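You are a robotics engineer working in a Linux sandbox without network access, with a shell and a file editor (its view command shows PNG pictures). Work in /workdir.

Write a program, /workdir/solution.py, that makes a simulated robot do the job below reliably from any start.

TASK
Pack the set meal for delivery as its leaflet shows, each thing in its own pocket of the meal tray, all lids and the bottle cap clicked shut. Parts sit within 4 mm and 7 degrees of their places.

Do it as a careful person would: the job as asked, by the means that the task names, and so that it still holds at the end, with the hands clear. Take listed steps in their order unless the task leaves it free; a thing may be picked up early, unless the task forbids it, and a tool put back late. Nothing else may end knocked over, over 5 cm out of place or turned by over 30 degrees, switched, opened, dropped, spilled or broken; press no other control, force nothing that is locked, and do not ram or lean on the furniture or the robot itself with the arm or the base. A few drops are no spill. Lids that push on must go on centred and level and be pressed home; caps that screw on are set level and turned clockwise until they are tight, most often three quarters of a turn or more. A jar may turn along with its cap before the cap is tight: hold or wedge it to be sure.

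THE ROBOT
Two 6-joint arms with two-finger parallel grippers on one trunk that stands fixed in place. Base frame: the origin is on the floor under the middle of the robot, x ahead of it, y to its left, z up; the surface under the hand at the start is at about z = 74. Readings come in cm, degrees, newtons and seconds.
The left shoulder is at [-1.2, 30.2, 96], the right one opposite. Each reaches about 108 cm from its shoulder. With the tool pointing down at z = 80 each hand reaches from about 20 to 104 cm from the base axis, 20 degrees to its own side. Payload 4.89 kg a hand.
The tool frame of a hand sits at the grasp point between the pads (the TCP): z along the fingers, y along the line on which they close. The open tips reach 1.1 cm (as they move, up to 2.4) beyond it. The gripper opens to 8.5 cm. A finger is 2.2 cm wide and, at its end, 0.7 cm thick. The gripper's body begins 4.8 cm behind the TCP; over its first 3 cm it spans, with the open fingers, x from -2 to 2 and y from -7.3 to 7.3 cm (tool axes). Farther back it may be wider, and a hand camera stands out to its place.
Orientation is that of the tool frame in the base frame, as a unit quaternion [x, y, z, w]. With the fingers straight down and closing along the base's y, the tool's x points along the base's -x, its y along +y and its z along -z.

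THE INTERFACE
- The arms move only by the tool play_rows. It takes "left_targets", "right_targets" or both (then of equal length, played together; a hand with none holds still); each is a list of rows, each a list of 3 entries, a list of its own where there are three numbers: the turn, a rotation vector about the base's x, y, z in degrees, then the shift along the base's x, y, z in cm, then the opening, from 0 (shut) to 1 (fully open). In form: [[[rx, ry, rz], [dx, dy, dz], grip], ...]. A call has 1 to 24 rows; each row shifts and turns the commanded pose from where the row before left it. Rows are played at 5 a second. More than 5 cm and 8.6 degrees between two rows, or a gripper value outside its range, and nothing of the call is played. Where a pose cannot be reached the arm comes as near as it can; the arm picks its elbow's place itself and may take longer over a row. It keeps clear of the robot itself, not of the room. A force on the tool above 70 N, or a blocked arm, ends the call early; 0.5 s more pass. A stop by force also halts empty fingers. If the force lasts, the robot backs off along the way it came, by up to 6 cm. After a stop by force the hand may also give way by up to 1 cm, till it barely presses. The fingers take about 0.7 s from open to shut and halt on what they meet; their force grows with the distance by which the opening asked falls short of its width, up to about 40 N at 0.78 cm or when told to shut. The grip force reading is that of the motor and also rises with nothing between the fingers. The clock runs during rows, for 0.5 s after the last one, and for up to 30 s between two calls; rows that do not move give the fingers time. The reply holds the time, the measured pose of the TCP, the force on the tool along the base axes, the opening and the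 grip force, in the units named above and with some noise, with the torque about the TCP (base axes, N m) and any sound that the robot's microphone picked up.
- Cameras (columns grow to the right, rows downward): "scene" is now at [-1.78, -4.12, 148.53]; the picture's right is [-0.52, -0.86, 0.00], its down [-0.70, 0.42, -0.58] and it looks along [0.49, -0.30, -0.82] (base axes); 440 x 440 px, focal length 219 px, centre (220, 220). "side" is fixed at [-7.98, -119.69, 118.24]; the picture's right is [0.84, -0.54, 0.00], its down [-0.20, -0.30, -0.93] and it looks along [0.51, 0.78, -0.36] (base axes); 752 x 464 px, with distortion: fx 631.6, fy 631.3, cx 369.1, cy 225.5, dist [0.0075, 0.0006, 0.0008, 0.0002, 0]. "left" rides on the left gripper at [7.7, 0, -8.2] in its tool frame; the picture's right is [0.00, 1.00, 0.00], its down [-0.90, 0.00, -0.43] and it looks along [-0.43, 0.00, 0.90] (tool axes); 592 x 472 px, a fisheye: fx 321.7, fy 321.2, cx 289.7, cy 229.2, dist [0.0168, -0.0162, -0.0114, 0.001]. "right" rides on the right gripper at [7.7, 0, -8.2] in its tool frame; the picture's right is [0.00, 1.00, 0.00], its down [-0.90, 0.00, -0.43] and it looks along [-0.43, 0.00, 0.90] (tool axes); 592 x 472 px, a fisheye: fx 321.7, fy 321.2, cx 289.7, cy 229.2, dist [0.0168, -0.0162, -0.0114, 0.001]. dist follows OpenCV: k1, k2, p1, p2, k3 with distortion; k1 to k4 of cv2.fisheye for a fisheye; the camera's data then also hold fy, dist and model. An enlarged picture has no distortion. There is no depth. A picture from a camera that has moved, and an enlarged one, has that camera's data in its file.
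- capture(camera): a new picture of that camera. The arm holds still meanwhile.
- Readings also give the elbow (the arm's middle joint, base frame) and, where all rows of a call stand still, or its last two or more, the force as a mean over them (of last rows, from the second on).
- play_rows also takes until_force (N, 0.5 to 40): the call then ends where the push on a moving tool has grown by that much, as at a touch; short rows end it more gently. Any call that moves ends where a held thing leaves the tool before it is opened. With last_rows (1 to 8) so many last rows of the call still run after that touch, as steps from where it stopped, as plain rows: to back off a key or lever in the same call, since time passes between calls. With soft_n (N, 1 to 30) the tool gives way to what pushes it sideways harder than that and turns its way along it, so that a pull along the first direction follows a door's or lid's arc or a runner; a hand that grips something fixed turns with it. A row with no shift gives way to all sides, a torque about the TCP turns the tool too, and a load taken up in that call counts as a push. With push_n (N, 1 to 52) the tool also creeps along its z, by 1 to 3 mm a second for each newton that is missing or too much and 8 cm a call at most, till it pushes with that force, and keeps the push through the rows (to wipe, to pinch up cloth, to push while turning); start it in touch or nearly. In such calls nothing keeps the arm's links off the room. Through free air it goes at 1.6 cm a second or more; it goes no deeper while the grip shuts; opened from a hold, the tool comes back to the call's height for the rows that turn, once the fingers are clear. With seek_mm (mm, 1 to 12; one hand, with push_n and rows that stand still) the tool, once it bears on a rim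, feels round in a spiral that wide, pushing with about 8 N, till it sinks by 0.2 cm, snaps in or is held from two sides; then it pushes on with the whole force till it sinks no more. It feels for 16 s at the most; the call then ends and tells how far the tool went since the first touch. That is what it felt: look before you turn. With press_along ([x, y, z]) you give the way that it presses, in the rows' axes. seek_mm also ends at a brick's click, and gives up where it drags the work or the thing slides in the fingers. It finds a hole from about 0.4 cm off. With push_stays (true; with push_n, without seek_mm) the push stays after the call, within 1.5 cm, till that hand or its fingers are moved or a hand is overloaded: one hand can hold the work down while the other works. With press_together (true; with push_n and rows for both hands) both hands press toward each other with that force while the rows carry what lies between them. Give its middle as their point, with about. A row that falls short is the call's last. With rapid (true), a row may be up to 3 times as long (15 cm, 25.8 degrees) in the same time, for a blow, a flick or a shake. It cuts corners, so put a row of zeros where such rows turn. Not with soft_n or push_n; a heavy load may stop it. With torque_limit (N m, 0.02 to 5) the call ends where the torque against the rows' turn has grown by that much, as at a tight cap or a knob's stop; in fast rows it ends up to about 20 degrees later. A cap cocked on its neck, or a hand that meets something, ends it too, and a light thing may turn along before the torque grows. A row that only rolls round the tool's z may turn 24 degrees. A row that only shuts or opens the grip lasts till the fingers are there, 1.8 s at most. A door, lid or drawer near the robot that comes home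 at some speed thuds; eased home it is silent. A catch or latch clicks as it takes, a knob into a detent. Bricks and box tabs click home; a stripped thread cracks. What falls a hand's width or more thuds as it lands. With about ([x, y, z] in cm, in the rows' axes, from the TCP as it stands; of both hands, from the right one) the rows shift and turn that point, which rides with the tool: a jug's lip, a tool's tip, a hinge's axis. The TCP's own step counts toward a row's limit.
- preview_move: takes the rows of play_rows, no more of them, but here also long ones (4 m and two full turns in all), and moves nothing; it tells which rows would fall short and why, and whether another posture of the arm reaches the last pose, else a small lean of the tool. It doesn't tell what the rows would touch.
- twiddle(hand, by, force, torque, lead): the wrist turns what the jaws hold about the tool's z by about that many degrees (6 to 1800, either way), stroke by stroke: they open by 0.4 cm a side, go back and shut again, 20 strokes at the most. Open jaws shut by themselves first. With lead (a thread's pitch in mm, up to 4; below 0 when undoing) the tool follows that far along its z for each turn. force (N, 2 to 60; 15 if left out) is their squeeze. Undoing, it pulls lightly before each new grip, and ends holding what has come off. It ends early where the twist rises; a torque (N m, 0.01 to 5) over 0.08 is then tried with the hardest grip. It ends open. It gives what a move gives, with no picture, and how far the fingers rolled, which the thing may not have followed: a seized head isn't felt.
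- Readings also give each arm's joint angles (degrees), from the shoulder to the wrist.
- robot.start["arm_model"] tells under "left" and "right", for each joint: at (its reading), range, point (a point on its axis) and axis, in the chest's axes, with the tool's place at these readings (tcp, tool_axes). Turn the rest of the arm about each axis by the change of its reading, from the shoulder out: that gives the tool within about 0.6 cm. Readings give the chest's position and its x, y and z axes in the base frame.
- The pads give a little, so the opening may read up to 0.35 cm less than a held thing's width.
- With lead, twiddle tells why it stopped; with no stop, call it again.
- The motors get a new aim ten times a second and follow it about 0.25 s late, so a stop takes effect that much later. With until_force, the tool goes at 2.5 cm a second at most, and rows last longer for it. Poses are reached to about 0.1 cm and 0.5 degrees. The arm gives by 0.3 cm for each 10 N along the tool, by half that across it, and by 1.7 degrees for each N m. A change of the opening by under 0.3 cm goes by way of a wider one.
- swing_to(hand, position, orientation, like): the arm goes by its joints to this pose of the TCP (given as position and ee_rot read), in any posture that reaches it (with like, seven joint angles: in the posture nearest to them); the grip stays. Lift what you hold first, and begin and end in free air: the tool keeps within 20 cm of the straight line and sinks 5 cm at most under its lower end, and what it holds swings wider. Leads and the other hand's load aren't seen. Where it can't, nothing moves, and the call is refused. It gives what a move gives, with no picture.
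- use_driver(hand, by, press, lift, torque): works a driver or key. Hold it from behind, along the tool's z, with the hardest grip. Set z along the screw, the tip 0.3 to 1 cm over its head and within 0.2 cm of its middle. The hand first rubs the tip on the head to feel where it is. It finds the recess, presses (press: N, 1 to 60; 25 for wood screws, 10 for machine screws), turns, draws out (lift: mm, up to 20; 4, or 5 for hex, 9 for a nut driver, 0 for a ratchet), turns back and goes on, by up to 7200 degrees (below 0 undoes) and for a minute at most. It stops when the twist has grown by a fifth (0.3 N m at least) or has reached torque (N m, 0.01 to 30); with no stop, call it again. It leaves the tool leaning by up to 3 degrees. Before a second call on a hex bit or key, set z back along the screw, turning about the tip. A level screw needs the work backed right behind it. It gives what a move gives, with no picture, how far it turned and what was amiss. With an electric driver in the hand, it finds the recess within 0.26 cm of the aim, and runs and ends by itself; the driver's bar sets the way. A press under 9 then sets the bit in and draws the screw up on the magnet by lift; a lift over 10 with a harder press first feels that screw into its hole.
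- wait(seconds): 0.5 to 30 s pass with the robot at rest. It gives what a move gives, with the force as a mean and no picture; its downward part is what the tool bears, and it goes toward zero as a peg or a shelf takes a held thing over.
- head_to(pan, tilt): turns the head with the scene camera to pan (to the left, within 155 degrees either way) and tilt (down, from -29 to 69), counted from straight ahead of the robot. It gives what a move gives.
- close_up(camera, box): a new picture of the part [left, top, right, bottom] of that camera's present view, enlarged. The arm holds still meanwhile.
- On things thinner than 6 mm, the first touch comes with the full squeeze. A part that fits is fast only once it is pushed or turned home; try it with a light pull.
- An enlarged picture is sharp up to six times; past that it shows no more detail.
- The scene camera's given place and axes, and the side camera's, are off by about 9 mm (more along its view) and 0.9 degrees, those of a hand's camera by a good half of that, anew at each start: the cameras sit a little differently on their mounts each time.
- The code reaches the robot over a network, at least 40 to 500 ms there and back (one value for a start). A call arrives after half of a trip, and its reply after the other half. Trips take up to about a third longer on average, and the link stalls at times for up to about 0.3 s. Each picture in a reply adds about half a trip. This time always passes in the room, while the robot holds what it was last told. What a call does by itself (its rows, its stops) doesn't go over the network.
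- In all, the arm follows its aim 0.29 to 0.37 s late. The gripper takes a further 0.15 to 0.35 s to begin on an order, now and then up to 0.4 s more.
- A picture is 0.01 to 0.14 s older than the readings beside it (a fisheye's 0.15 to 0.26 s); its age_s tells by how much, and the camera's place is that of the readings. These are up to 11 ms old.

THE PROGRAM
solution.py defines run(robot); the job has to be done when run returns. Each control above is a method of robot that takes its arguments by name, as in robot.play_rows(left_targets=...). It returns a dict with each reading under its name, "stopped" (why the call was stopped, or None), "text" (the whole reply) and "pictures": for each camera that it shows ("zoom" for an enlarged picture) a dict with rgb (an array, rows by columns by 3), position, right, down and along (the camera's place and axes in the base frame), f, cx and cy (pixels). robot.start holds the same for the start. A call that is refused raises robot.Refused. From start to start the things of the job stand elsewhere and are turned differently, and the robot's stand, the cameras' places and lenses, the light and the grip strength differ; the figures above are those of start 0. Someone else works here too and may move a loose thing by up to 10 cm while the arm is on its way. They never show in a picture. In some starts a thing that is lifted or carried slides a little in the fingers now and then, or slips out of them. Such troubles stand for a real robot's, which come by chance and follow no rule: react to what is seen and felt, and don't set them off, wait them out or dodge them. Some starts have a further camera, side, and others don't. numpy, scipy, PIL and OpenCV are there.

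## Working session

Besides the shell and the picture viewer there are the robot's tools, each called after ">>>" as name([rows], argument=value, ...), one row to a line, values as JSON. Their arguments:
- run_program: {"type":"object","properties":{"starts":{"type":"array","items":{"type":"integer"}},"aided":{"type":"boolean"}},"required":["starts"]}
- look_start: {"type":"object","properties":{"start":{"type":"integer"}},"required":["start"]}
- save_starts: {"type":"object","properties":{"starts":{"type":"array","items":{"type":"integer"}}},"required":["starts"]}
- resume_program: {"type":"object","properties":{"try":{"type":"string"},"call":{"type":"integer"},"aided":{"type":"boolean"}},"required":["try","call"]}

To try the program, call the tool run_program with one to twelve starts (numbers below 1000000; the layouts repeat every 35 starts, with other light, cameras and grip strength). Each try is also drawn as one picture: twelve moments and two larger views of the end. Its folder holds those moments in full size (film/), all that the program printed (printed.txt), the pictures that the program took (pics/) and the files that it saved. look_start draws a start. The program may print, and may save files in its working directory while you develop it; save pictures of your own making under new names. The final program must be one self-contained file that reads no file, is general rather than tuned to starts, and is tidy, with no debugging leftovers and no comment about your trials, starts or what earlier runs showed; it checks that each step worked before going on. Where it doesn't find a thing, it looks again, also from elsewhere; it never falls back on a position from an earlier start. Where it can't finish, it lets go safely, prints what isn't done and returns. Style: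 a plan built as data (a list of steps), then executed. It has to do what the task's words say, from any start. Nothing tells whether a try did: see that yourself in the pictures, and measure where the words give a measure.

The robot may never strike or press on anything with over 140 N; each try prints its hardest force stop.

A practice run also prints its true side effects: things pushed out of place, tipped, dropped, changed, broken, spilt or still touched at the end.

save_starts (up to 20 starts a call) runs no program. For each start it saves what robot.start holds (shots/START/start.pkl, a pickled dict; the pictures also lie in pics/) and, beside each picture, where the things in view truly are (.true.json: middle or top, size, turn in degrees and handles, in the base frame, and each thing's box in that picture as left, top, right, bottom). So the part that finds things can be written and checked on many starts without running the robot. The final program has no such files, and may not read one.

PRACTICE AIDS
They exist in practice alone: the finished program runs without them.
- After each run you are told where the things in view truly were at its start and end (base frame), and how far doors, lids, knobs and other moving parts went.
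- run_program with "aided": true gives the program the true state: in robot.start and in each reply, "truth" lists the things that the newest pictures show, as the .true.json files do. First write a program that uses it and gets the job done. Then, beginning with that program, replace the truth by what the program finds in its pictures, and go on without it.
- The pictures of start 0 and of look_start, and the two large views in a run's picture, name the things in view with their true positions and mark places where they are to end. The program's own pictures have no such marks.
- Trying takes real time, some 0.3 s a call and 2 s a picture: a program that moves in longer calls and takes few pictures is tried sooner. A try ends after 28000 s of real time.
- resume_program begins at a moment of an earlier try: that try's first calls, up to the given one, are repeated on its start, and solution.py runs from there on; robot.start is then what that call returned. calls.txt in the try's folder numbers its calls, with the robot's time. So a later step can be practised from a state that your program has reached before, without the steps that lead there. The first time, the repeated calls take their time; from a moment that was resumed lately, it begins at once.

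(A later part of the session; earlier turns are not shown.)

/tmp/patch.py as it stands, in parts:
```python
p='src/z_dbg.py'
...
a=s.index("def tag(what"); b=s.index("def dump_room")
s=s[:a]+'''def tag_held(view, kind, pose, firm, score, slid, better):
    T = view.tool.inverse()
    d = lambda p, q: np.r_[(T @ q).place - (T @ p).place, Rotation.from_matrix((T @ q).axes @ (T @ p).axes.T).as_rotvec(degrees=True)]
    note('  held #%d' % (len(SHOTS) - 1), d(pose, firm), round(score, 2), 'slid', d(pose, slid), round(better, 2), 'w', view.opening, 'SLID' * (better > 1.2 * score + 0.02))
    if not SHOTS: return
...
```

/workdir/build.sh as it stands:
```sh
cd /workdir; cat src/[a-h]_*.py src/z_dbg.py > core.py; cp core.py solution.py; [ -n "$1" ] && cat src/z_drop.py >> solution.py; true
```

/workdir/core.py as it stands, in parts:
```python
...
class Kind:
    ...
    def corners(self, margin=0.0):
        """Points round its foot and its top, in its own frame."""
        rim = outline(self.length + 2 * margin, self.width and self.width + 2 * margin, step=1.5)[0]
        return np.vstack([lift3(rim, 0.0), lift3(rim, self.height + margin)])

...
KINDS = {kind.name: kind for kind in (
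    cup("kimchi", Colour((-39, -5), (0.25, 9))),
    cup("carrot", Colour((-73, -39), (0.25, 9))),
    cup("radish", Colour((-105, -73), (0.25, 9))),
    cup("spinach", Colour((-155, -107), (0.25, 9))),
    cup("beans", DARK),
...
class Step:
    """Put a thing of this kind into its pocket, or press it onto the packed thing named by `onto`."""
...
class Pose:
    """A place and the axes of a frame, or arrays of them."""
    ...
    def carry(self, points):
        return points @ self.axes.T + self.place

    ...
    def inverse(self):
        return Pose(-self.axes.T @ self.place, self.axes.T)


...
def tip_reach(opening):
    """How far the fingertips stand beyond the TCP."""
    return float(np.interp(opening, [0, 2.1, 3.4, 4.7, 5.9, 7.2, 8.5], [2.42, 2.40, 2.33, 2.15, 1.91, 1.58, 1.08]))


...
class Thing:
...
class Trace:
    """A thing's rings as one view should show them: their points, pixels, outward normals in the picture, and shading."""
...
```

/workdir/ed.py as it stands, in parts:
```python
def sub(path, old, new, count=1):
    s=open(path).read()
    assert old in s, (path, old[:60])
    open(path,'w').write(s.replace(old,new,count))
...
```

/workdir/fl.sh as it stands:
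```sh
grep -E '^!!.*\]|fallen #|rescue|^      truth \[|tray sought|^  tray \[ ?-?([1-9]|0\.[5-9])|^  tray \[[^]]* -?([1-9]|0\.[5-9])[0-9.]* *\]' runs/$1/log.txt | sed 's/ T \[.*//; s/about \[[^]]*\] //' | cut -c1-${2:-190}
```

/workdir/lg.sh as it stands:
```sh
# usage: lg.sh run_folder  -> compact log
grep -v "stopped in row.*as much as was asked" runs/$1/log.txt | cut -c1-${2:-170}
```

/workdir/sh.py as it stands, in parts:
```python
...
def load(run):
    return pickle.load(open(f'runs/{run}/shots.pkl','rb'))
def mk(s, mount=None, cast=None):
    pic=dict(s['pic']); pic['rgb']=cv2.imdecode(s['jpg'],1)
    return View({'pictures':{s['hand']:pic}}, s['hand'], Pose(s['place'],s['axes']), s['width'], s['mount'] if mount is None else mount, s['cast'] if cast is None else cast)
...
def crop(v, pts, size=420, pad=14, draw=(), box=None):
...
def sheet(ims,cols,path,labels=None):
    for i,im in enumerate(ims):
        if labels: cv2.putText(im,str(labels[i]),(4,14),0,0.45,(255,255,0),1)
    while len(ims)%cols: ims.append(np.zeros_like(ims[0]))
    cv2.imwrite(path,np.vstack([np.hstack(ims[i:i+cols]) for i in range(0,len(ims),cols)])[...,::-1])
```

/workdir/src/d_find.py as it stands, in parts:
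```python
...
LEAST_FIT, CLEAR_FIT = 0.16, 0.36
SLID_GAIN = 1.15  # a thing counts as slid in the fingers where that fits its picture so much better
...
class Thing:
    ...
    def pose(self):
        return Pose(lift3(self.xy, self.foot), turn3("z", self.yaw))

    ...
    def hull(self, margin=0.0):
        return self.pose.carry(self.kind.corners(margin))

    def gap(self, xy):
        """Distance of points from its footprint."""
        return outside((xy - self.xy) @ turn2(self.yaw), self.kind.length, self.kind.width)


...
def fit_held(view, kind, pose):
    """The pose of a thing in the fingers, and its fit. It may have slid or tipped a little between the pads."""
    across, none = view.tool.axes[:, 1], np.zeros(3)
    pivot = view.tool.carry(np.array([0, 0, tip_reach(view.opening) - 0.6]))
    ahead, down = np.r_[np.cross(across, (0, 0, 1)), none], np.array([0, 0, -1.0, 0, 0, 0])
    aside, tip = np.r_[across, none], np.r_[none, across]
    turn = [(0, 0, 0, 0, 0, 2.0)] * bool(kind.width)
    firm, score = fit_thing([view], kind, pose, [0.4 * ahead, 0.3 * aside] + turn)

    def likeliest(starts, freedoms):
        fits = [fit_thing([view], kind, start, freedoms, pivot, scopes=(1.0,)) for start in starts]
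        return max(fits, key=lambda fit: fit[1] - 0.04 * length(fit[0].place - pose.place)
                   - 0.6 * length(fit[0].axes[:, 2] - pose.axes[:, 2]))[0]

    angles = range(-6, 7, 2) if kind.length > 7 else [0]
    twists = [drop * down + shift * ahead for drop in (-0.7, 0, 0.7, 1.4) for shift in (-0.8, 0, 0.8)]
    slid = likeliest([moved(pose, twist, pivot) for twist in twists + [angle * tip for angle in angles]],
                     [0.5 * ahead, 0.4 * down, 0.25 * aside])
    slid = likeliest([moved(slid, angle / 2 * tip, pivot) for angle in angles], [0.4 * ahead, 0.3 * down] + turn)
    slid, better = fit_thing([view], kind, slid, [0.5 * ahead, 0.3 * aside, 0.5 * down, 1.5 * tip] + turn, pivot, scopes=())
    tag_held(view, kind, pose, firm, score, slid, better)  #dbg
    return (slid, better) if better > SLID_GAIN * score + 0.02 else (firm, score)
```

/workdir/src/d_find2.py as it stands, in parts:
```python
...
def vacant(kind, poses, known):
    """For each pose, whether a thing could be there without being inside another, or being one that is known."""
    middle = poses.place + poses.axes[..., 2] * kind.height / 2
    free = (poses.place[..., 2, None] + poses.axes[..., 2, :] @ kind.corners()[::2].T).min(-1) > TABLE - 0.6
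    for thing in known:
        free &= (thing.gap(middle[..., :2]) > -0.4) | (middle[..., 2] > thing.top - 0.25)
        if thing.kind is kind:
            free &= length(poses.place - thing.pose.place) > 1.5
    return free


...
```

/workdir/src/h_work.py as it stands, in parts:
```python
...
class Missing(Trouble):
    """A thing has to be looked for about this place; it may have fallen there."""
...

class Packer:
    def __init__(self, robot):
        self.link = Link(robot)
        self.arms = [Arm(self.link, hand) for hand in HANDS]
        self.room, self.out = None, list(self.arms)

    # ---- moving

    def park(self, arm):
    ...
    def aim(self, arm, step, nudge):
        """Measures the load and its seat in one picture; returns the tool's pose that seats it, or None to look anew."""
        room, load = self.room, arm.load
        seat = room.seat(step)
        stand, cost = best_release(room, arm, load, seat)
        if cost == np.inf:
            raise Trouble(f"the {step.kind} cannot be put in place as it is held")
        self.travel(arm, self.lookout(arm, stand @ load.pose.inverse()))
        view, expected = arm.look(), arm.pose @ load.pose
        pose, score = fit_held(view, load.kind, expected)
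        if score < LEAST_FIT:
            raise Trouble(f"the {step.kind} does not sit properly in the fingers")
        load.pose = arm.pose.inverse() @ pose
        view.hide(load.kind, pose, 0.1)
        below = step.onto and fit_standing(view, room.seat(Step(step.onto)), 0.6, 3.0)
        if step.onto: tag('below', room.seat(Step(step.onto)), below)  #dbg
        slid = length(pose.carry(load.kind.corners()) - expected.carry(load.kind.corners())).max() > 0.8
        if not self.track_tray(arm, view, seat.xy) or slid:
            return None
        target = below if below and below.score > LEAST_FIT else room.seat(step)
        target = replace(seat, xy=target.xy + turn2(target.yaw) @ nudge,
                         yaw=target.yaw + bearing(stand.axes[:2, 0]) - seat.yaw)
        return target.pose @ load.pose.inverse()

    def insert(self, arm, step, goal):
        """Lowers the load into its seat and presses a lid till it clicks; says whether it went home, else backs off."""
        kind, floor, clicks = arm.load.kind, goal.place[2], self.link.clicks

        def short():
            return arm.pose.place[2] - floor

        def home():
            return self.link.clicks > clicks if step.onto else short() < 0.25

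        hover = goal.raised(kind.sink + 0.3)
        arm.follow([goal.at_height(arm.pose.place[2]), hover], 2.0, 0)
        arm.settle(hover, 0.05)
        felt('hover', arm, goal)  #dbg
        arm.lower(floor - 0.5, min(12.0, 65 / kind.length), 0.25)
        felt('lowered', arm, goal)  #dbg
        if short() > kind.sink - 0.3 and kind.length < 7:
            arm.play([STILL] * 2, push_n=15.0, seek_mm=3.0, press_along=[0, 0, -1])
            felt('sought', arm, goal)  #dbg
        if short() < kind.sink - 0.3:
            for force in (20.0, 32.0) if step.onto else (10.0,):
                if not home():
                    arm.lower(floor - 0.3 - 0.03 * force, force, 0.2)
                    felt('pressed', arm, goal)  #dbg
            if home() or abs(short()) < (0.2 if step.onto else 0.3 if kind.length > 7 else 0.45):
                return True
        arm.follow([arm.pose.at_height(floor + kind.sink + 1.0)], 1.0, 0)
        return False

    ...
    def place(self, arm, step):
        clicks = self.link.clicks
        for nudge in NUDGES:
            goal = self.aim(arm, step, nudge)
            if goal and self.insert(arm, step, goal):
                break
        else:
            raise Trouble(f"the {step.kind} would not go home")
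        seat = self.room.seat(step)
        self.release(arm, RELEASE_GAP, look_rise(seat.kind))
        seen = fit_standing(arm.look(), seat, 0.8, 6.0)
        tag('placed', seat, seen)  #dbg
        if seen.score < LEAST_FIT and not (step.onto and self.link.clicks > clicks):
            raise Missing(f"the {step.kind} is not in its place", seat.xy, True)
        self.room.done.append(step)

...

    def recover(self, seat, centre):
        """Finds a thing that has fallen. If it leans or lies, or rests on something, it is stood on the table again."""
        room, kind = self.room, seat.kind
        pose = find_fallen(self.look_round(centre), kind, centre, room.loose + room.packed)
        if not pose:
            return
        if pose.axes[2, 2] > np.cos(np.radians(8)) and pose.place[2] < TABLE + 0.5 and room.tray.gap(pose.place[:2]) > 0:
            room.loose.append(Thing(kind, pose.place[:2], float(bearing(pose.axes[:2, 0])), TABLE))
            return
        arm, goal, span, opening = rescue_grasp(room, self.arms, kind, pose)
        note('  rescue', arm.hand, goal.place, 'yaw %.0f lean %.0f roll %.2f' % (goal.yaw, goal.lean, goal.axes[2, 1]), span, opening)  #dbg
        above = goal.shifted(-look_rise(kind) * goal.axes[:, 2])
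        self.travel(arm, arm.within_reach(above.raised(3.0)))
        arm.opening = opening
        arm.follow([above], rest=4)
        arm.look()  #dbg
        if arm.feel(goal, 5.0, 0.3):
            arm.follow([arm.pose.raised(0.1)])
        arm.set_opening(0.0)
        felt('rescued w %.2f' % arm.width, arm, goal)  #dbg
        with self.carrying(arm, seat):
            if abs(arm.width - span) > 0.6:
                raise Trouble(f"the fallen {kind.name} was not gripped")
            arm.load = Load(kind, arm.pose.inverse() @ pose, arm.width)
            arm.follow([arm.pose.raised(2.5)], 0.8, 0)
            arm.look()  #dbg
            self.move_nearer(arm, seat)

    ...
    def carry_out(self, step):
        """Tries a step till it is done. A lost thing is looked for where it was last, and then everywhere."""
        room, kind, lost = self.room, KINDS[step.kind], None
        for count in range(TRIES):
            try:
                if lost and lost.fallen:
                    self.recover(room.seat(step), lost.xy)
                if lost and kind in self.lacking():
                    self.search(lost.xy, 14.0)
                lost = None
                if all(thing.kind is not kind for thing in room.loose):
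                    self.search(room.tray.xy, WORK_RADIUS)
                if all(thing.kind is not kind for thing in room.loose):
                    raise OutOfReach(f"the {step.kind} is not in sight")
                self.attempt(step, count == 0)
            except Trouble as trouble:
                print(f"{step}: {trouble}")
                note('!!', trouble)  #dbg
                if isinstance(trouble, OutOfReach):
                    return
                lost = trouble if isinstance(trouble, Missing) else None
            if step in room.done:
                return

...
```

```bash
cd /workdir; export OPENBLAS_NUM_THREADS=1; for r in runs/01[45689]_*; do awk -v r=${r:5} '/^==/{if(h&&s)print r,h,"|",s; h="";s=""; if($0~/^== tub lid/&&$0!~/RELAY/){h=$0; sub(/.*lean/,"",h); sub(/cost.*/,"",h)}} h&&/^  held/{f=$0; sub(/ slid.*/,"",f); sub(/.*\] /,"",f); s=s" fit"f} h&&/^  (lowered|pressed)/{z=$0; sub(/\].*/,"",z); n=split(z,a," "); s=s" "substr($1,1,1)a[n]"c"$NF} END{if(h&&s)print r,h,"|",s}' $r/log.txt; done | sort -k2,2n | awk '{$1=$1};1' | sed 's/start//' | cut -c1-150 | grep -vE "^[0-9_]+ -?(0|8) .*\| fit[0-9.]+ l-?0\.[01][0-9]*c[0-9]$"
python - <<'E'
from sh import *
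d=load('019_start45'); ims=[]
for i in (40,52):
    s=d['shots'][i]; v=mk(s); t=[t for t in s['tags'] if t[0]=='held'][0]; k=KINDS['tub lid']; p=Pose(*t[3])
    tr=Trace(v,k,p)
    ims.append(crop(v,p.carry(k.corners()),(560,800),draw=[(p.carry(tr.points[::4]),(255,0,0))]))
sheet(ims,2,'/tmp/a.png')
E
```

```text
014_9 0 turn 0 [0. 0. 2.06] | fit0.49 l-0.c6
016_38 0 turn -180 [0. 0. 2.06] | fit0.37 l0.76c6 fit0.39 l0.c7
016_38 0 turn -180 [0. 0. 2.06] | fit0.42 l0.79c5 fit0.44 l-0.01c6
016_40 0 turn -180 [0. 0. 2.06] | fit0.36 fit0.47 l-0.02c6
016_41 0 turn 0 [0. 0. 2.06] | fit0.47 l0.45c5
016_42 0 turn -180 [0. 0. 2.06] | fit0.54 l0.c7
016_47 0 turn -180 [0. 0. 2.06] | fit0.45 l0.72c4 fit0.53 l-0.03c5
019_45 0 turn -180 [0. 0. 2.06] | fit0.39 l0.81c0 fit0.37 l0.01c1
018_15 8 turn -180 [-0.13 0. 2.2 ] | fit0.43 l0.79c5 fit0.35 fit0.37 l-0.25c5 p-0.64c5 p-0.72c5 fit0.27 l-0.25c5 p-0.34c5 p-1.23c6
014_11 15 turn -180 [-0.24 0. 2.28] | fit0.39 l0.02c7
015_1 15 turn 0 [0.24 0. 2.28] | fit0.18 l0.77c6 fit0.52 l0.02c7
018_14 15 turn 0 [0.24 0. 2.28] | fit0.54 l0.02c7
014_16 22 turn 0 [-0.82 0. 2.34] | fit0.31 l0.69c6 fit0.43 l0.07c7
018_15 22 turn 0 [0.3 0. 2.34] | fit0.41 l0.79c6 fit0.41 l-0.01c7
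015_17 30 turn 0 [0.35 0. 2.36] | fit0.51 l0.7c6 fit0.5 l0.65c6 fit0.47 l0.86c6 fit0.48 l0.63c6
019_45 30 turn 0 [0.35 0. 2.36] | fit0.29 l0.76c1 fit0.3 l0.61c1 fit0.32 l0.43c1 p0.36c1 p-0.16c1
019_80 30 turn 0 [1.47 0. 2.36] | fit0.42 l-0.01c2
```

View /tmp/a.png

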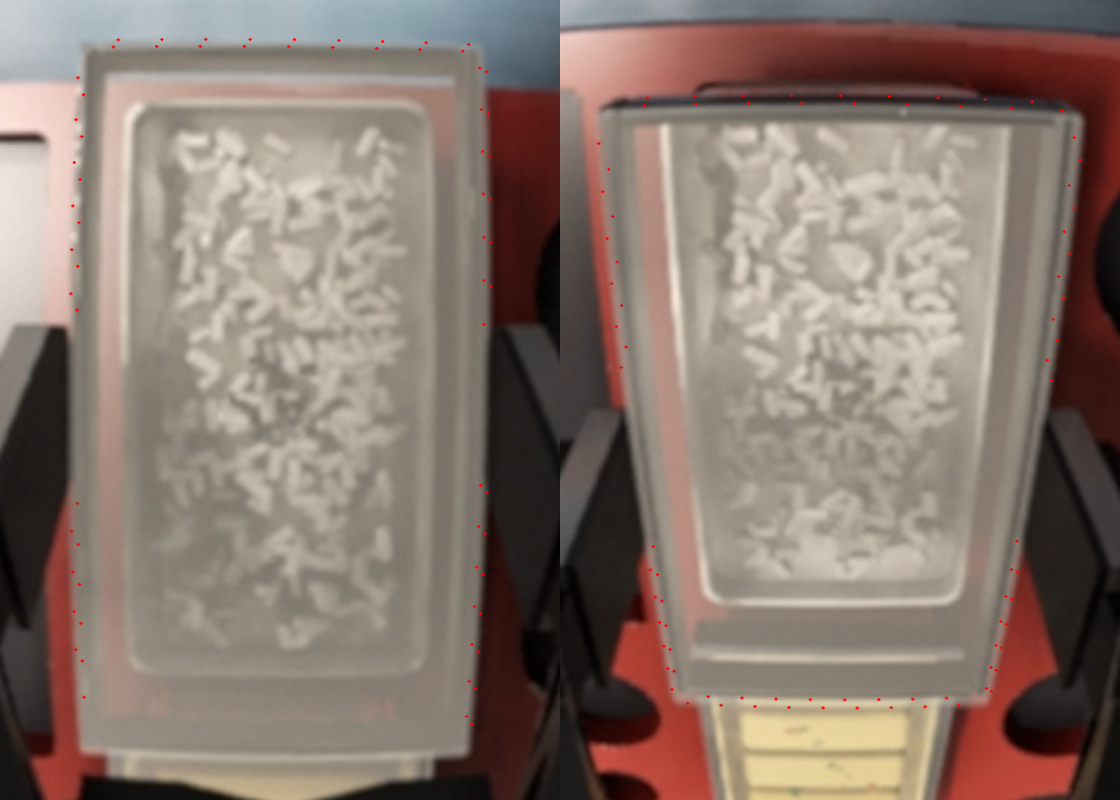

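```bash
cd /workdir; export OPENBLAS_NUM_THREADS=1; sh lg.sh 018_start15 170 | sed -n '/== tub lid onto rice/,/== tub lid onto om/p'; python - <<'E'
from sh import *
d=load('018_start15'); ims=[]
for i in (63,64,65,66):
    s=d['shots'][i]; v=mk(s); t=[t for t in s['tags'] if t[0]=='held'][0]; k=KINDS['tub lid']; p=Pose(*t[3]); q=Pose(*t[4])
    tr=Trace(v,k,p); ts=Trace(v,k,q)
    ims.append(crop(v,p.carry(k.corners()),(380,520),pad=30,draw=[(p.carry(tr.points[::4]),(255,0,0)),(q.carry(ts.points[::4]),(0,255,0))]))
sheet(ims,4,'/tmp/a.png')
E
```

```text
== tub lid onto rice  right lean 8 turn -180 [-0.13  0.    2.2 ] cost 1.75 t 531.0
  pick #61 [ 83.75 -31.95] [-0.11  0.06] 1.09 fit 0.36 
  gripped 5.88 5.88 [-0.15  0.02  0.07] [ 0.01 -0.09  0.06]
  held #62 [-0.17 -0.15 -0.02  0.04 -0.   -0.31] 0.43 slid [-0.39 -0.1   0.12  0.05  0.25 -0.31] 0.41 w 5.88 
  below #62 [64.21 -4.1 ] [0.32 0.27] 0.22 fit 0.39 | truth [-0.11 -0.1 ] -0.4 tilt 0 z 74.4
  tray [0.06 0.02] -0.03 0.91 103
  hover [-0.01 -0.03  1.11] yaw 0.01 F [ 0.  -0.6  1.4] T [0.0, -0.03, -0.01] clicks 5
  lowered [ 0.04 -0.03  0.79] yaw 0.01 F [0.2 1.  1.2] T [-0.06, 0.0, -0.02] clicks 5
  held #63 [ 0.23 -0.01  0.03  0.02  0.   -0.11] 0.35 slid [-0.04  0.2   1.01 -0.    0.32  0.02] 0.44 w 5.88 SLID
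  below #63 [63.99 -4.31] [0.04 0.04] 0.21 fit 0.2 | truth [0.11 0.11] -0.4 tilt 0 z 74.4
  tray [-0.02 -0.02] -0.04 0.77 98
  held #64 [ 0.04 -0.02  0.01 -0.    0.    0.03] 0.37 slid [ 0.07 -0.02 -0.01 -0.   -0.16  0.01] 0.36 w 5.88 
  below #64 [63.99 -4.34] [0.06 0.02] 0.23 fit 0.44 | truth [0.11 0.14] -0.4 tilt 0 z 74.4
  tray [-0.02 -0.02] -0.02 0.88 107
  hover [0.05 0.04 1.1 ] yaw -0.02 F [-0.2 -0.1 -0.2] T [-0.01, 0.01, -0.01] clicks 5
  lowered [ 0.1   0.09 -0.25] yaw 0.08 F [-1.1 -0.5  5.2] T [0.18, 0.29, 0.06] clicks 5
  pressed [ 0.17  0.09 -0.64] yaw 0.17 F [-0.8 -0.5 10.4] T [0.31, 0.45, 0.03] clicks 5
  pressed [ 0.23  0.05 -0.72] yaw 0.06 F [-1.6 -0.7 20.2] T [0.16, 0.48, -0.02] clicks 5
  held #65 [ 0.4   0.07  0.05 -0.08 -0.    0.62] 0.27 slid [ 0.13  0.06 -0.05 -0.03  4.51  0.16] 0.42 w 5.88 SLID
  below #65 [64.02 -4.31] [0.1  0.07] 0.23 fit 0.46 | truth [0.08 0.21] -0.4 tilt 0 z 74.4
  tray [0.04 0.  ] -0.06 0.91 112
  hover [-0.01  0.02  1.07] yaw -0.07 F [-0.4  1.2 -0.4] T [0.01, -0.01, 0.01] clicks 5
  lowered [-0.02  0.07 -0.25] yaw -0.24 F [ 0.6 -0.5  5.8] T [0.2, -0.04, 0.0] clicks 5
  pressed [ 0.08  0.15 -0.34] yaw -0.01 F [ 0.5 -0.8 15.5] T [0.5, -0.14, -0.01] clicks 5
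     > 579.1  ['heard: snap']
  pressed [-0.    0.12 -1.23] yaw -0.20 F [-3.3 -0.5 17.7] T [-0.3, 0.42, 0.0] clicks 6
  placed #66 [63.85 -4.39] [-0.12 -0.02] 0.06 fit 0.37 
== tub lid onto omelette  right lean 22 turn 0 [0.3  0.   2.34] cost 2.78 t 582.6Traceback (most recent call last):
  File "<stdin>", line 4, in <module>
IndexError: list index out of range
```

View /tmp/a.png

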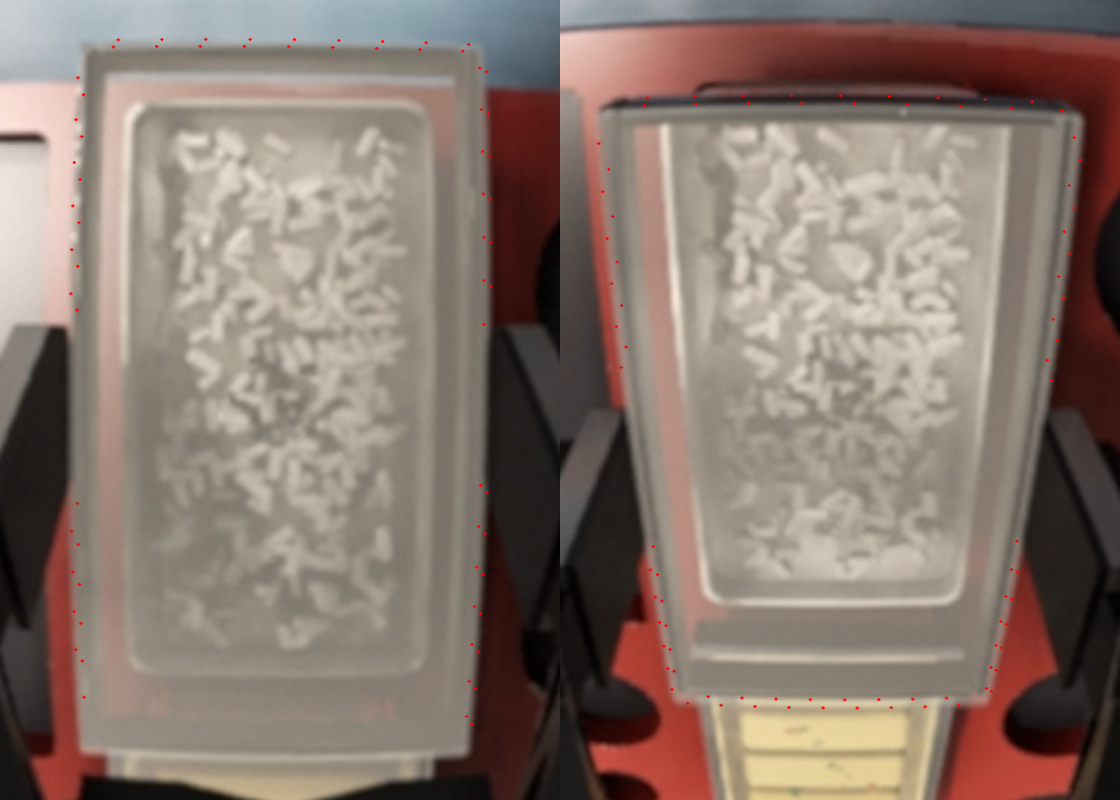

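```bash
cd /workdir; export OPENBLAS_NUM_THREADS=1; python - <<'E'
from ed import *
sub('src/d_find.py','''    return (slid, better) if better > SLID_GAIN * score + 0.02 else (firm, score)''',
'''    tips = view.tool.carry(np.array([(side, 0, tip_reach(view.opening)) for side in (-1.1, 1.1)]))
    still_held = slid.inverse().carry(tips)[:, 2].min() < kind.widest[1] - 0.15
    return (slid, better) if still_held and better > SLID_GAIN * score + 0.02 else (firm, score)''')
sub('src/h_work.py','room.seat(Step(step.onto)), 0.6, 3.0)','room.seat(Step(step.onto)), 0.3, 2.0)')
sub('src/h_work.py','''        if short() < kind.sink - 0.3:
            for force''','''        if (home() or short() > -0.2) and short() < kind.sink - 0.3:
            for force''')
sub('src/h_work.py','''        if seen.score < LEAST_FIT and not (step.onto and self.link.clicks > clicks):
            raise Missing(f"the {step.kind} is not in its place", seat.xy, True)''','''        if self.link.clicks == clicks if step.onto else seen.score < LEAST_FIT:
            raise Missing(f"the {step.kind} may not be in its place", seat.xy, True)''')
sub('src/h_work.py','''    def recover(self, seat, centre):
        """Finds a thing that has fallen. If it leans or lies, or rests on something, it is stood on the table again."""
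        room, kind = self.room, seat.kind
''','''    def recover(self, step, centre):
        """Finds a thing that has fallen. If it leans or lies, or rests on something, it is stood on the table again."""
        room, kind, seat = self.room, KINDS[step.kind], self.room.seat(step)
''')
sub('src/h_work.py','''        if pose.axes[2, 2] > np.cos(np.radians(8)) and''','''        if is_seated(pose, seat):
            room.done.append(step)
            return
        if pose.axes[2, 2] > np.cos(np.radians(8)) and''')
sub('src/h_work.py','''class Packer:''','''def is_seated(pose, seat):
    """Whether a thing in this pose lies level on the bottom of its seat."""
    foot = pose.carry(seat.kind.corners())[:len(seat.hull()) // 2]
    return bool(np.abs(foot[:, 2] - seat.foot).max() < 0.25 and seat.gap(foot[:, :2]).max() < 0.45)


class Packer:''')
sub('src/h_work.py','''                    self.recover(room.seat(step), lost.xy)
''','''                    self.recover(step, lost.xy)
                    if step in room.done:
                        return
''')
sub('src/d_find2.py','thing.top - 0.25)','thing.top - 0.5)')
E
sh build.sh; python lint.py; cat t_fall0.py; for r in runs/016_*; do sh fl.sh ${r:5} 200 | grep -A1 "fallen #" | grep -v "^--" | grep -E "fallen|truth" | sed "s/^ */${r:14} /" ; done | cut -c1-175
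```

```text
undefined set()
unused []
import time; from sh import *
import core
d=load('015_start0'); r=d['room']; V=[mk(s,r['mounts'][s['hand']],r['casts'][s['hand']]) for s in d['shots'][:5]]
L=[thing(x) for x in r['loose']]
for t in L:
    if length(t.xy-r['tray'][0])>29: continue
    t0=time.time(); SHOTS.append(dict(tags=[],truth=None)); p=find_fallen(V,t.kind,t.xy+(3,-4),[k for k in L if k is not t]); print(t.xy,LOG[-1],'%.1fs'%(time.time()-t0))
38 fallen #21 kimchi [(0.8, 0.36, [61.5, -35.6, 77.3], 8), (0.81, 0.32, [60.9, -35.4, 77.3], 11)] None
38 truth [([61.4, -35.4, 77.5], 0, 140.0)]
38 fallen #50 cup lid [(0.64, 0.46, [54.7, -46.1, 77.8], 41), (0.6, 0.21, [58.2, -53.1, 78.3], 24)] None
38 fallen #93 cap [(0.83, 0.23, [34.0, -68.1, 74.4], 24), (0.59, 0.16, [46.6, -49.9, 79.4], 55)] None
38 fallen #110 cutlery [(0.83, 0.74, [34.2, -46.8, 75.1], 2), (0.76, 0.74, [34.2, -46.8, 75.1], 2)] None
38 truth [([34.4, -46.7, 75.1], 0, -90.0)]
40 fallen #47 cup lid [(0.65, 0.37, [66.3, -20.1, 74.4], 3), (-1.0, 0.37, [66.3, -20.1, 74.4], 3)] None
40 truth [([66.4, -20.0, 74.5], 0, -73.0)]
40 fallen #59 rice [(0.79, 0.51, [50.6, -66.1, 77.5], 0), (0.7, 0.26, [50.0, -66.2, 78.0], 27)] None
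40 truth [([50.6, -66.0, 77.5], 0, -78.0)]
40 fallen #70 omelette [(0.64, 0.6, [47.1, -63.4, 77.5], 0), (0.6, 0.33, [47.5, -63.9, 77.1], 8)] None
40 truth [([47.1, -63.3, 77.5], 0, -82.0)]
40 fallen #81 tub lid [(0.47, 0.27, [53.9, -49.5, 78.8], 20), (0.5, 0.24, [47.5, -46.0, 75.6], 9)] None
40 fallen #87 tub lid [(0.51, 0.3, [51.9, -50.1, 76.9], 11), (0.57, 0.24, [51.8, -50.3, 76.8], 22)] None
40 fallen #117 roll [(0.79, 0.33, [41.4, -38.0, 76.4], 27), (0.76, 0.28, [51.4, -49.6, 78.8], 25)] None
40 truth [([41.5, -38.2, 76.0], 48, 1.0)]
40 fallen #134 roll [(0.75, 0.34, [52.0, -49.1, 78.3], 24), (0.71, 0.33, [51.2, -49.4, 78.2], 45)] None
40 truth [([40.9, -39.8, 77.3], 77, -180.0)]
40 fallen #140 roll [(0.78, 0.6, [40.9, -40.0, 77.5], 14), (0.75, 0.58, [40.9, -40.0, 77.4], 8)] None
40 truth [([40.9, -39.8, 77.3], 77, -180.0)]
40 fallen #165 cutlery [(0.83, 0.73, [36.4, -74.0, 75.0], 0), (0.73, 0.73, [36.4, -74.0, 75.0], 0)] None
40 truth [([36.4, -73.9, 75.1], 0, 90.0)]
40 fallen #175 cutlery [(0.83, 0.75, [36.4, -74.0, 75.0], 1), (0.68, 0.75, [36.4, -74.0, 75.0], 1)] None
40 truth [([36.5, -73.9, 75.1], 0, 90.0)]
41 fallen #47 cup lid [(0.57, 0.18, [56.4, -33.1, 79.4], 32), (0.49, 0.16, [64.2, -41.1, 79.5], 47)] None
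41 fallen #70 rice [(0.77, 0.49, [47.8, -56.6, 77.4], 5), (0.69, 0.26, [47.2, -56.8, 77.6], 22)] None
41 truth [([47.6, -56.6, 77.3], 4, -71.0)]
41 fallen #81 omelette [(0.62, 0.28, [54.5, -50.5, 77.4], 7), (0.59, 0.28, [54.7, -50.7, 77.9], 11)] None
41 truth [([54.7, -50.6, 77.5], 0, -11.0)]
41 fallen #92 tub lid [(0.62, 0.38, [43.9, -40.1, 78.4], 4), (0.58, 0.31, [44.9, -40.2, 78.2], 4)] None
41 fallen #103 tub lid [(0.56, 0.25, [53.9, -48.3, 75.6], 7), (0.44, 0.27, [42.9, -46.1, 75.4], 6)] None
41 fallen #133 cutlery [(0.84, 0.77, [49.5, -56.9, 75.1], 2), (0.78, 0.77, [49.5, -56.9, 75.1], 2)] None
41 truth [([49.4, -56.9, 75.1], 0, -8.0)]
42 fallen #35 beans [(0.83, 0.47, [68.0, -6.6, 77.5], 2), (0.49, 0.08, [58.1, -1.6, 76.7], 52)] None
42 truth [([68.0, -6.5, 77.5], 0, -3.0)]
42 fallen #49 cup lid [(0.68, 0.37, [64.7, 21.9, 75.1], 16), (0.53, 0.16, [65.7, 13.8, 78.6], 24)] None
42 fallen #60 cup lid [(0.55, 0.44, [61.4, 13.6, 76.9], 48), (0.44, 0.22, [50.4, 0.1, 75.7], 25)] None
42 fallen #80 rice [(0.54, 0.55, [46.9, -7.4, 77.5], 0), (0.47, 0.55, [46.9, -7.4, 77.5], 0)] None
42 truth [([46.9, -7.3, 77.5], 0, -90.0)]
42 fallen #87 rice [(0.77, 0.47, [40.4, 3.5, 75.9], 0), (0.69, 0.47, [40.4, 3.5, 75.9], 0)] None
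42 truth [([40.4, 3.5, 75.9], 0, -75.0)]
42 fallen #105 roll [(0.79, 0.33, [57.5, 10.5, 79.0], 25), (0.83, 0.28, [57.9, 10.9, 78.4], 24)] None
42 truth [([45.1, 9.5, 77.5], 0, -92.0)]
42 fallen #111 roll [(0.79, 0.59, [46.9, 9.8, 77.5], 0), (0.77, 0.59, [46.9, 9.8, 77.5], 0)] None
42 truth [([46.8, 9.8, 77.5], 0, -94.0)]
42 fallen #127 soy [(0.76, 0.57, [42.0, 16.3, 76.6], 0), (0.51, 0.22, [42.4, 16.2, 77.5], 16)] ('lying', np.float64(0.45), [48.0, 10.4, 80.2], 60)
42 truth [([41.9, 16.3, 76.5], 0, 156.0)]
42 fallen #136 seaweed [(0.47, 0.26, [51.3, -15.4, 76.9], 38), (0.47, 0.25, [50.1, -15.7, 75.9], 6)] ('lying', np.float64(0.59), [51.7, -15.6, 74.9], 94)
42 truth [([51.6, -15.3, 75.1], 90, 14.0)]
43 fallen #23 radish [(0.74, 0.19, [54.8, -39.1, 77.0], 47), (0.78, 0.11, [54.9, -39.6, 76.4], 11)] None
43 truth [([54.7, -39.1, 77.2], 54, 131.0)]
43 fallen #68 cup lid [(0.82, 0.3, [60.7, -59.3, 77.4], 9), (0.77, 0.3, [50.9, -45.4, 76.1], 2)] None
43 fallen #74 cup lid [(0.75, 0.24, [60.6, -59.1, 76.9], 21), (0.72, 0.2, [60.7, -59.0, 76.9], 11)] None
43 fallen #80 cup lid [(0.76, 0.24, [60.4, -59.0, 77.0], 22), (0.74, 0.22, [60.4, -59.0, 77.0], 23)] None
43 fallen #86 cup lid [(0.76, 0.22, [60.4, -58.9, 76.9], 24), (0.71, 0.2, [60.6, -59.1, 76.9], 13)] None
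43 fallen #92 cup lid [(0.76, 0.24, [60.5, -59.0, 77.0], 22), (0.72, 0.22, [60.5, -58.9, 77.0], 11)] None
43 fallen #159 roll [(0.82, 0.45, [38.7, -41.1, 75.9], 7), (0.79, 0.4, [38.7, -41.2, 75.9], 2)] None
43 truth [([38.7, -41.3, 75.9], 0, 59.0)]
43 fallen #169 roll [(0.82, 0.47, [38.8, -41.3, 75.9], 8), (0.8, 0.37, [38.9, -41.4, 75.9], 8)] None
43 truth [([38.9, -41.4, 75.9], 0, -121.0)]
43 fallen #179 roll [(0.79, 0.47, [38.7, -41.3, 75.9], 0), (0.82, 0.42, [38.6, -41.4, 75.9], 8)] None
43 truth [([38.6, -41.5, 75.9], 0, 60.0)]
43 fallen #194 soy [(0.42, 0.18, [54.6, -69.1, 76.6], 47), (0.49, 0.15, [44.6, -71.4, 78.8], 57)] ('lying', np.float64(0.48), [38.4, -58.1, 76.1], 60)
43 truth [([43.4, -65.0, 76.8], 89, 52.0)]
43 fallen #200 soy [(0.47, 0.19, [45.0, -71.5, 79.8], 60), (0.41, 0.18, [43.6, -70.8, 81.0], 59)] ('lying', np.float64(0.48), [38.7, -66.8, 78.0], 60)
43 truth [([43.4, -65.0, 76.8], 89, 52.0)]
43 fallen #206 soy [(0.43, 0.18, [44.0, -65.4, 76.1], 47), (0.4, 0.16, [47.4, -55.9, 76.9], 43)] ('lying', np.float64(0.41), [43.4, -65.1, 77.2], 83)
43 truth [([43.4, -65.0, 76.8], 89, 52.0)]
43 fallen #237 seaweed [(0.59, 0.33, [39.2, -68.4, 76.6], 15), (0.59, 0.27, [40.7, -69.0, 75.9], 2)] ('lying', np.float64(0.7), [39.6, -67.9, 76.3], 69)
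43 truth [([39.6, -67.9, 76.6], 68, -115.0)]
47 fallen #29 beans [(0.53, 0.06, [34.8, -12.8, 80.5], 53), (0.42, 0.08, [35.3, -12.5, 79.5], 38)] None
47 truth [([43.2, -18.5, 75.9], 0, -90.0)]
47 fallen #56 cup lid [(0.51, 0.16, [56.8, -42.1, 79.3], 44), (0.39, 0.14, [49.1, -31.3, 74.9], 12)] None
47 truth [([57.3, -23.5, 76.7], 60, 10.0)]
47 fallen #79 rice [(0.75, 0.4, [42.5, -31.4, 76.9], 18), (0.73, 0.4, [42.5, -31.4, 76.9], 18)] None
47 truth [([42.4, -31.3, 76.9], 19, 88.0)]
47 fallen #112 cap [(0.88, 0.36, [41.8, -57.8, 74.3], 17), (0.62, 0.16, [52.9, -40.7, 78.5], 71)] None
47 fallen #124 cap [(0.9, 0.41, [42.1, -57.3, 74.7], 2), (0.59, 0.23, [35.6, -50.3, 75.4], 54)] None
47 fallen #134 cap [(0.9, 0.41, [41.3, -58.0, 74.7], 1), (0.58, 0.21, [35.4, -49.9, 75.0], 58)] None
47 fallen #144 cap [(0.9, 0.25, [41.7, -57.6, 74.4], 19), (0.6, 0.22, [35.6, -50.2, 75.3], 54)] None
47 fallen #156 cap [(0.6, 0.19, [35.6, -50.3, 75.4], 53), (0.58, 0.16, [50.9, -46.7, 77.4], 64)] None
47 fallen #195 cap [(0.6, 0.22, [35.6, -50.3, 75.4], 54), (0.59, 0.21, [35.8, -48.2, 75.4], 57)] None
47 fallen #223 cap [(0.9, 0.31, [43.8, -57.7, 74.5], 17), (0.59, 0.2, [35.6, -47.5, 75.2], 65)] None
47 fallen #237 cap [(0.9, 0.33, [41.3, -57.8, 74.8], 1), (0.6, 0.21, [35.6, -50.3, 75.4], 55)] None
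47 fallen #247 cap [(0.9, 0.33, [41.5, -57.9, 74.8], 1), (0.6, 0.19, [35.6, -50.2, 75.5], 56)] None
```

```bash
cd /workdir; export OPENBLAS_NUM_THREADS=1; sh lg.sh 016_start47 150 | sed -n '/fallen #112/,/fallen #134/p' | grep -v spotted | head -36; sh lg.sh 016_start43 130 | sed -n '/fallen #159/,/fallen #169/p' | head -24; python - <<'E'
from sh import *
d=load('016_start47'); ims=[]
k=KINDS['cap']
for i in (108,110,112,113,115,116):
    s=d['shots'][i]; v=mk(s); t=[t for t in s['tags'] if t[0] in('held','pick')]
    p=Pose(*t[0][3]) if t and t[0][0]=='held' else Thing(k,t[0][2]['xy'] if t else np.array([41.8,-57.8]),0,74).pose
    ims.append(crop(v,p.carry(k.corners()),200,pad=14))
sheet(ims,6,'/tmp/a.png')
E
```

```text
  fallen #112 cap about [ 41.17 -52.39] [(0.88, 0.36, [41.8, -57.8, 74.3], 17), (0.62, 0.16, [52.9, -40.7, 78.5], 71)] None
  rescue right [ 41.67 -58.04  76.48] yaw -127 lean 2 roll -0.00 1.75 3.55
  rescued w 1.80 [ 0.33 -0.07 -0.01] yaw 0.23 F [ 0.2  -0.03  0.15] T [-0.02, 0.01, -0.01] clicks 6
  set down at [ 41.5 -57.9] 0.0
== cap onto soy  right lean 0 turn -40 [0.  0.  2.6] cost 0.43 t 967.5
  pick #115 [ 42.   -57.83] [0.5  0.07] 0.0 fit 0.46 
  gripped 1.77 1.75 [ 0.21 -0.02  0.  ] [ 0.   -0.08  0.03]
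  held #116 [-0.03 -0.02  0.    0.    0.    0.  ] 0.53 slid [-0.06 -0.02  0.02  0.   -1.09  0.  ] 0.52 w 1.77 
  below #116 [ 41.99 -46.08] [0.09 0.03] 0.0 fit 0.47 | truth [-0.09  0.08]  tilt 0 z 74.4
  tray [0.01 0.01] 0.08 0.73 81
  hover [0.04 0.02 1.27] yaw -0.05 F [-0.8 -0.8  0. ] T [-0.03, -0.02, -0.01] clicks 6
  lowered [-0.04  0.03  0.95] yaw -0.05 F [ 1.2 -0.6  3.6] T [0.02, 0.03, -0.01] clicks 6
     > 1001.6  ['the right tool went since the first touch: [0.2, -0.08, 0.0]']
  sought [ 0.19 -0.04  0.9 ] yaw -0.15 F [-0.04 -0.02  7.91] T [0.02, 0.06, 0.02] clicks 6
  held #117 [-0.    0.02  0.    0.    0.    0.  ] 0.5 slid [-0.12  0.04  0.12  0.   -1.51  0.  ] 0.57 w 1.77 
  below #117 [ 42.01 -46.14] [ 0.1  -0.03] 0.0 fit 0.46 | truth [-0.11  0.14]  tilt 0 z 74.4
  tray [-0.01  0.02] 0.02 0.73 82
  hover [0.03 0.04 1.29] yaw -0.23 F [0.4 0.  0.1] T [0.02, -0.03, 0.01] clicks 6
  lowered [0.06 0.02 0.95] yaw -0.23 F [-1.  -0.2  2.3] T [0.0, -0.01, 0.0] clicks 6
     > 1026.4  ['the right tool went since the first touch: [0.21, -0.14, 0.02]']
  sought [ 0.28 -0.16  0.95] yaw -0.63 F [-0.09 -0.01  7.95] T [0.06, 0.08, -0.02] clicks 6
  held #118 [-0.04  0.    0.    0.    0.    0.  ] 0.49 slid [-0.14  0.02  0.09  0.   -1.97 -0.  ] 0.57 w 1.8 
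  below #118 [ 42.05 -46.19] [ 0.14 -0.1 ] 0.0 fit 0.46 | truth [-0.15  0.09]  tilt 0 z 74.4
  tray [ 0.02 -0.02] -0.03 0.75 85
  hover [0.05 0.02 1.25] yaw 0.11 F [-0.3 -0.7  0.6] T [-0.03, 0.0, 0.01] clicks 6
  lowered [ 0.12 -0.03  0.97] yaw 0.21 F [-0.7  0.8  3.2] T [0.0, 0.0, -0.02] clicks 6
     > 1054.9  ['the right tool went since the first touch: [0.17, 0.12, 0.0]']
  sought [0.34 0.1  0.92] yaw 0.83 F [-0.16 -0.03  7.94] T [-0.03, 0.05, 0.01] clicks 6
  held #119 [ 0.03 -0.   -0.    0.    0.    0.  ] 0.47 slid [-0.06  0.01  0.09  0.   -0.9   0.  ] 0.46 w 1.8 
  below #119 [ 42.01 -46.15] [ 0.09 -0.04] 0.0 fit 0.48 | truth [-0.11  0.15]  tilt 0 z 74.4
  tray [ 0.01 -0.01] -0.01 0.7 71
  hover [-0.01 -0.03  1.22] yaw 0.02 F [-0.1  0.1 -0.7] T [-0.01, 0.01, -0.02] clicks 6
  lowered [ 0.07 -0.02  0.95] yaw 0.02 F [0.2 0.9 2.2] T [-0.01, 0.02, 0.01] clicks 6
     > 1079.9  ['the right tool went since the first touch: [0.18, -0.12, 0.01]']
  sought [ 0.2  -0.14  0.92] yaw -0.23 F [-0.13 -0.13  7.96] T [0.08, 0.05, 0.01] clicks 6
!! the cap would not go home [ 42.06 -46.28  82.76] 1.8
  fallen #159 roll about [ 39.   -41.07] [(0.82, 0.45, [38.7, -41.1, 75.9], 7), (0.79, 0.4, [38.7, -41.2, 75.9], 2)] None
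      truth [([38.7, -41.3, 75.9], 0, 59.0)]
== roll into its pocket  right lean 0 turn -180 [0.   0.   3.75] cost 0.66 t 1194.6
  pick #160 [ 38.73 -41.1 ] [ 0.26 -0.08] -0.12 fit 0.51 | truth [-0.03 -0.2 ] -0.3 tilt 0 z 74.0
  gripped 3.99 4.0 [-0.13  0.12  0.05] [ 0.03 -0.    0.03]
  held #161 [ 0.14 -0.05  0.   -0.    0.   -0.1 ] 0.52 slid [ 0.13 -0.05  0.02  0.   -0.12 -0.12] 0.53 w 3.99 
      truth held [ 0.15  0.02 -0.07] tilt 0
  tray [0.01 0.04] -0.0 0.65 115
  hover [-0.03  0.04  1.45] yaw -0.04 F [ 0.1  0.4 -1.5] T [-0.01, -0.01, 0.0] clicks 3
  lowered [-0.06 -0.05  1.35] yaw -0.04 F [-0.1  0.5 -2.1] T [0.02, 0.04, -0.01] clicks 3
  held #162 [-0.31  0.1   0.    0.    0.    0.49] 0.2 slid [ 0.36 -0.04  0.09  0.01  5.38 -0.39] 0.39 w 3.99 SLID
      truth held [-0.06  0.05 -0.11] tilt 10
  tray [0.01 0.01] 0.13 0.64 142
  hover [0.02 0.   1.56] yaw 0.02 F [-0.8 -2.8  6.4] T [0.22, -0.05, -0.03] clicks 3
  lowered [0.02 0.02 0.82] yaw -0.14 F [ 1.1 -0.2  0.1] T [-0.09, -0.01, 0.05] clicks 3
  pressed [-0.02  0.06  0.83] yaw -0.14 F [ 1.5 -0.2  1.2] T [-0.04, -0.03, 0.01] clicks 3
  held #163 [-0.38  0.13  0.04 -0.19 -0.01 -1.83] 0.08 slid [ 0.55  0.02 -0.2  -0.    7.35 -0.03] 0.3 w 3.99 SLID
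      truth held [-0.28  0.08 -0.32] tilt 12
  tray [-0.01  0.06] -0.1 0.64 118
  held #164 [-0.05  0.02  0.01  0.3  -0.01  1.33] 0.28 slid [-0.38 -0.06 -0.14 -0.01  4.2  -0.04] 0.41 w 3.99 SLID
      truth held [-0.57  0.09 -0.24] tilt 6
  tray [-0.05 -0.03] 0.01 0.64 113
!! the roll would not go home [ 43.51 -47.33  82.38] 3.99
  set down at [ 38.7 -41.4] 60.0
```

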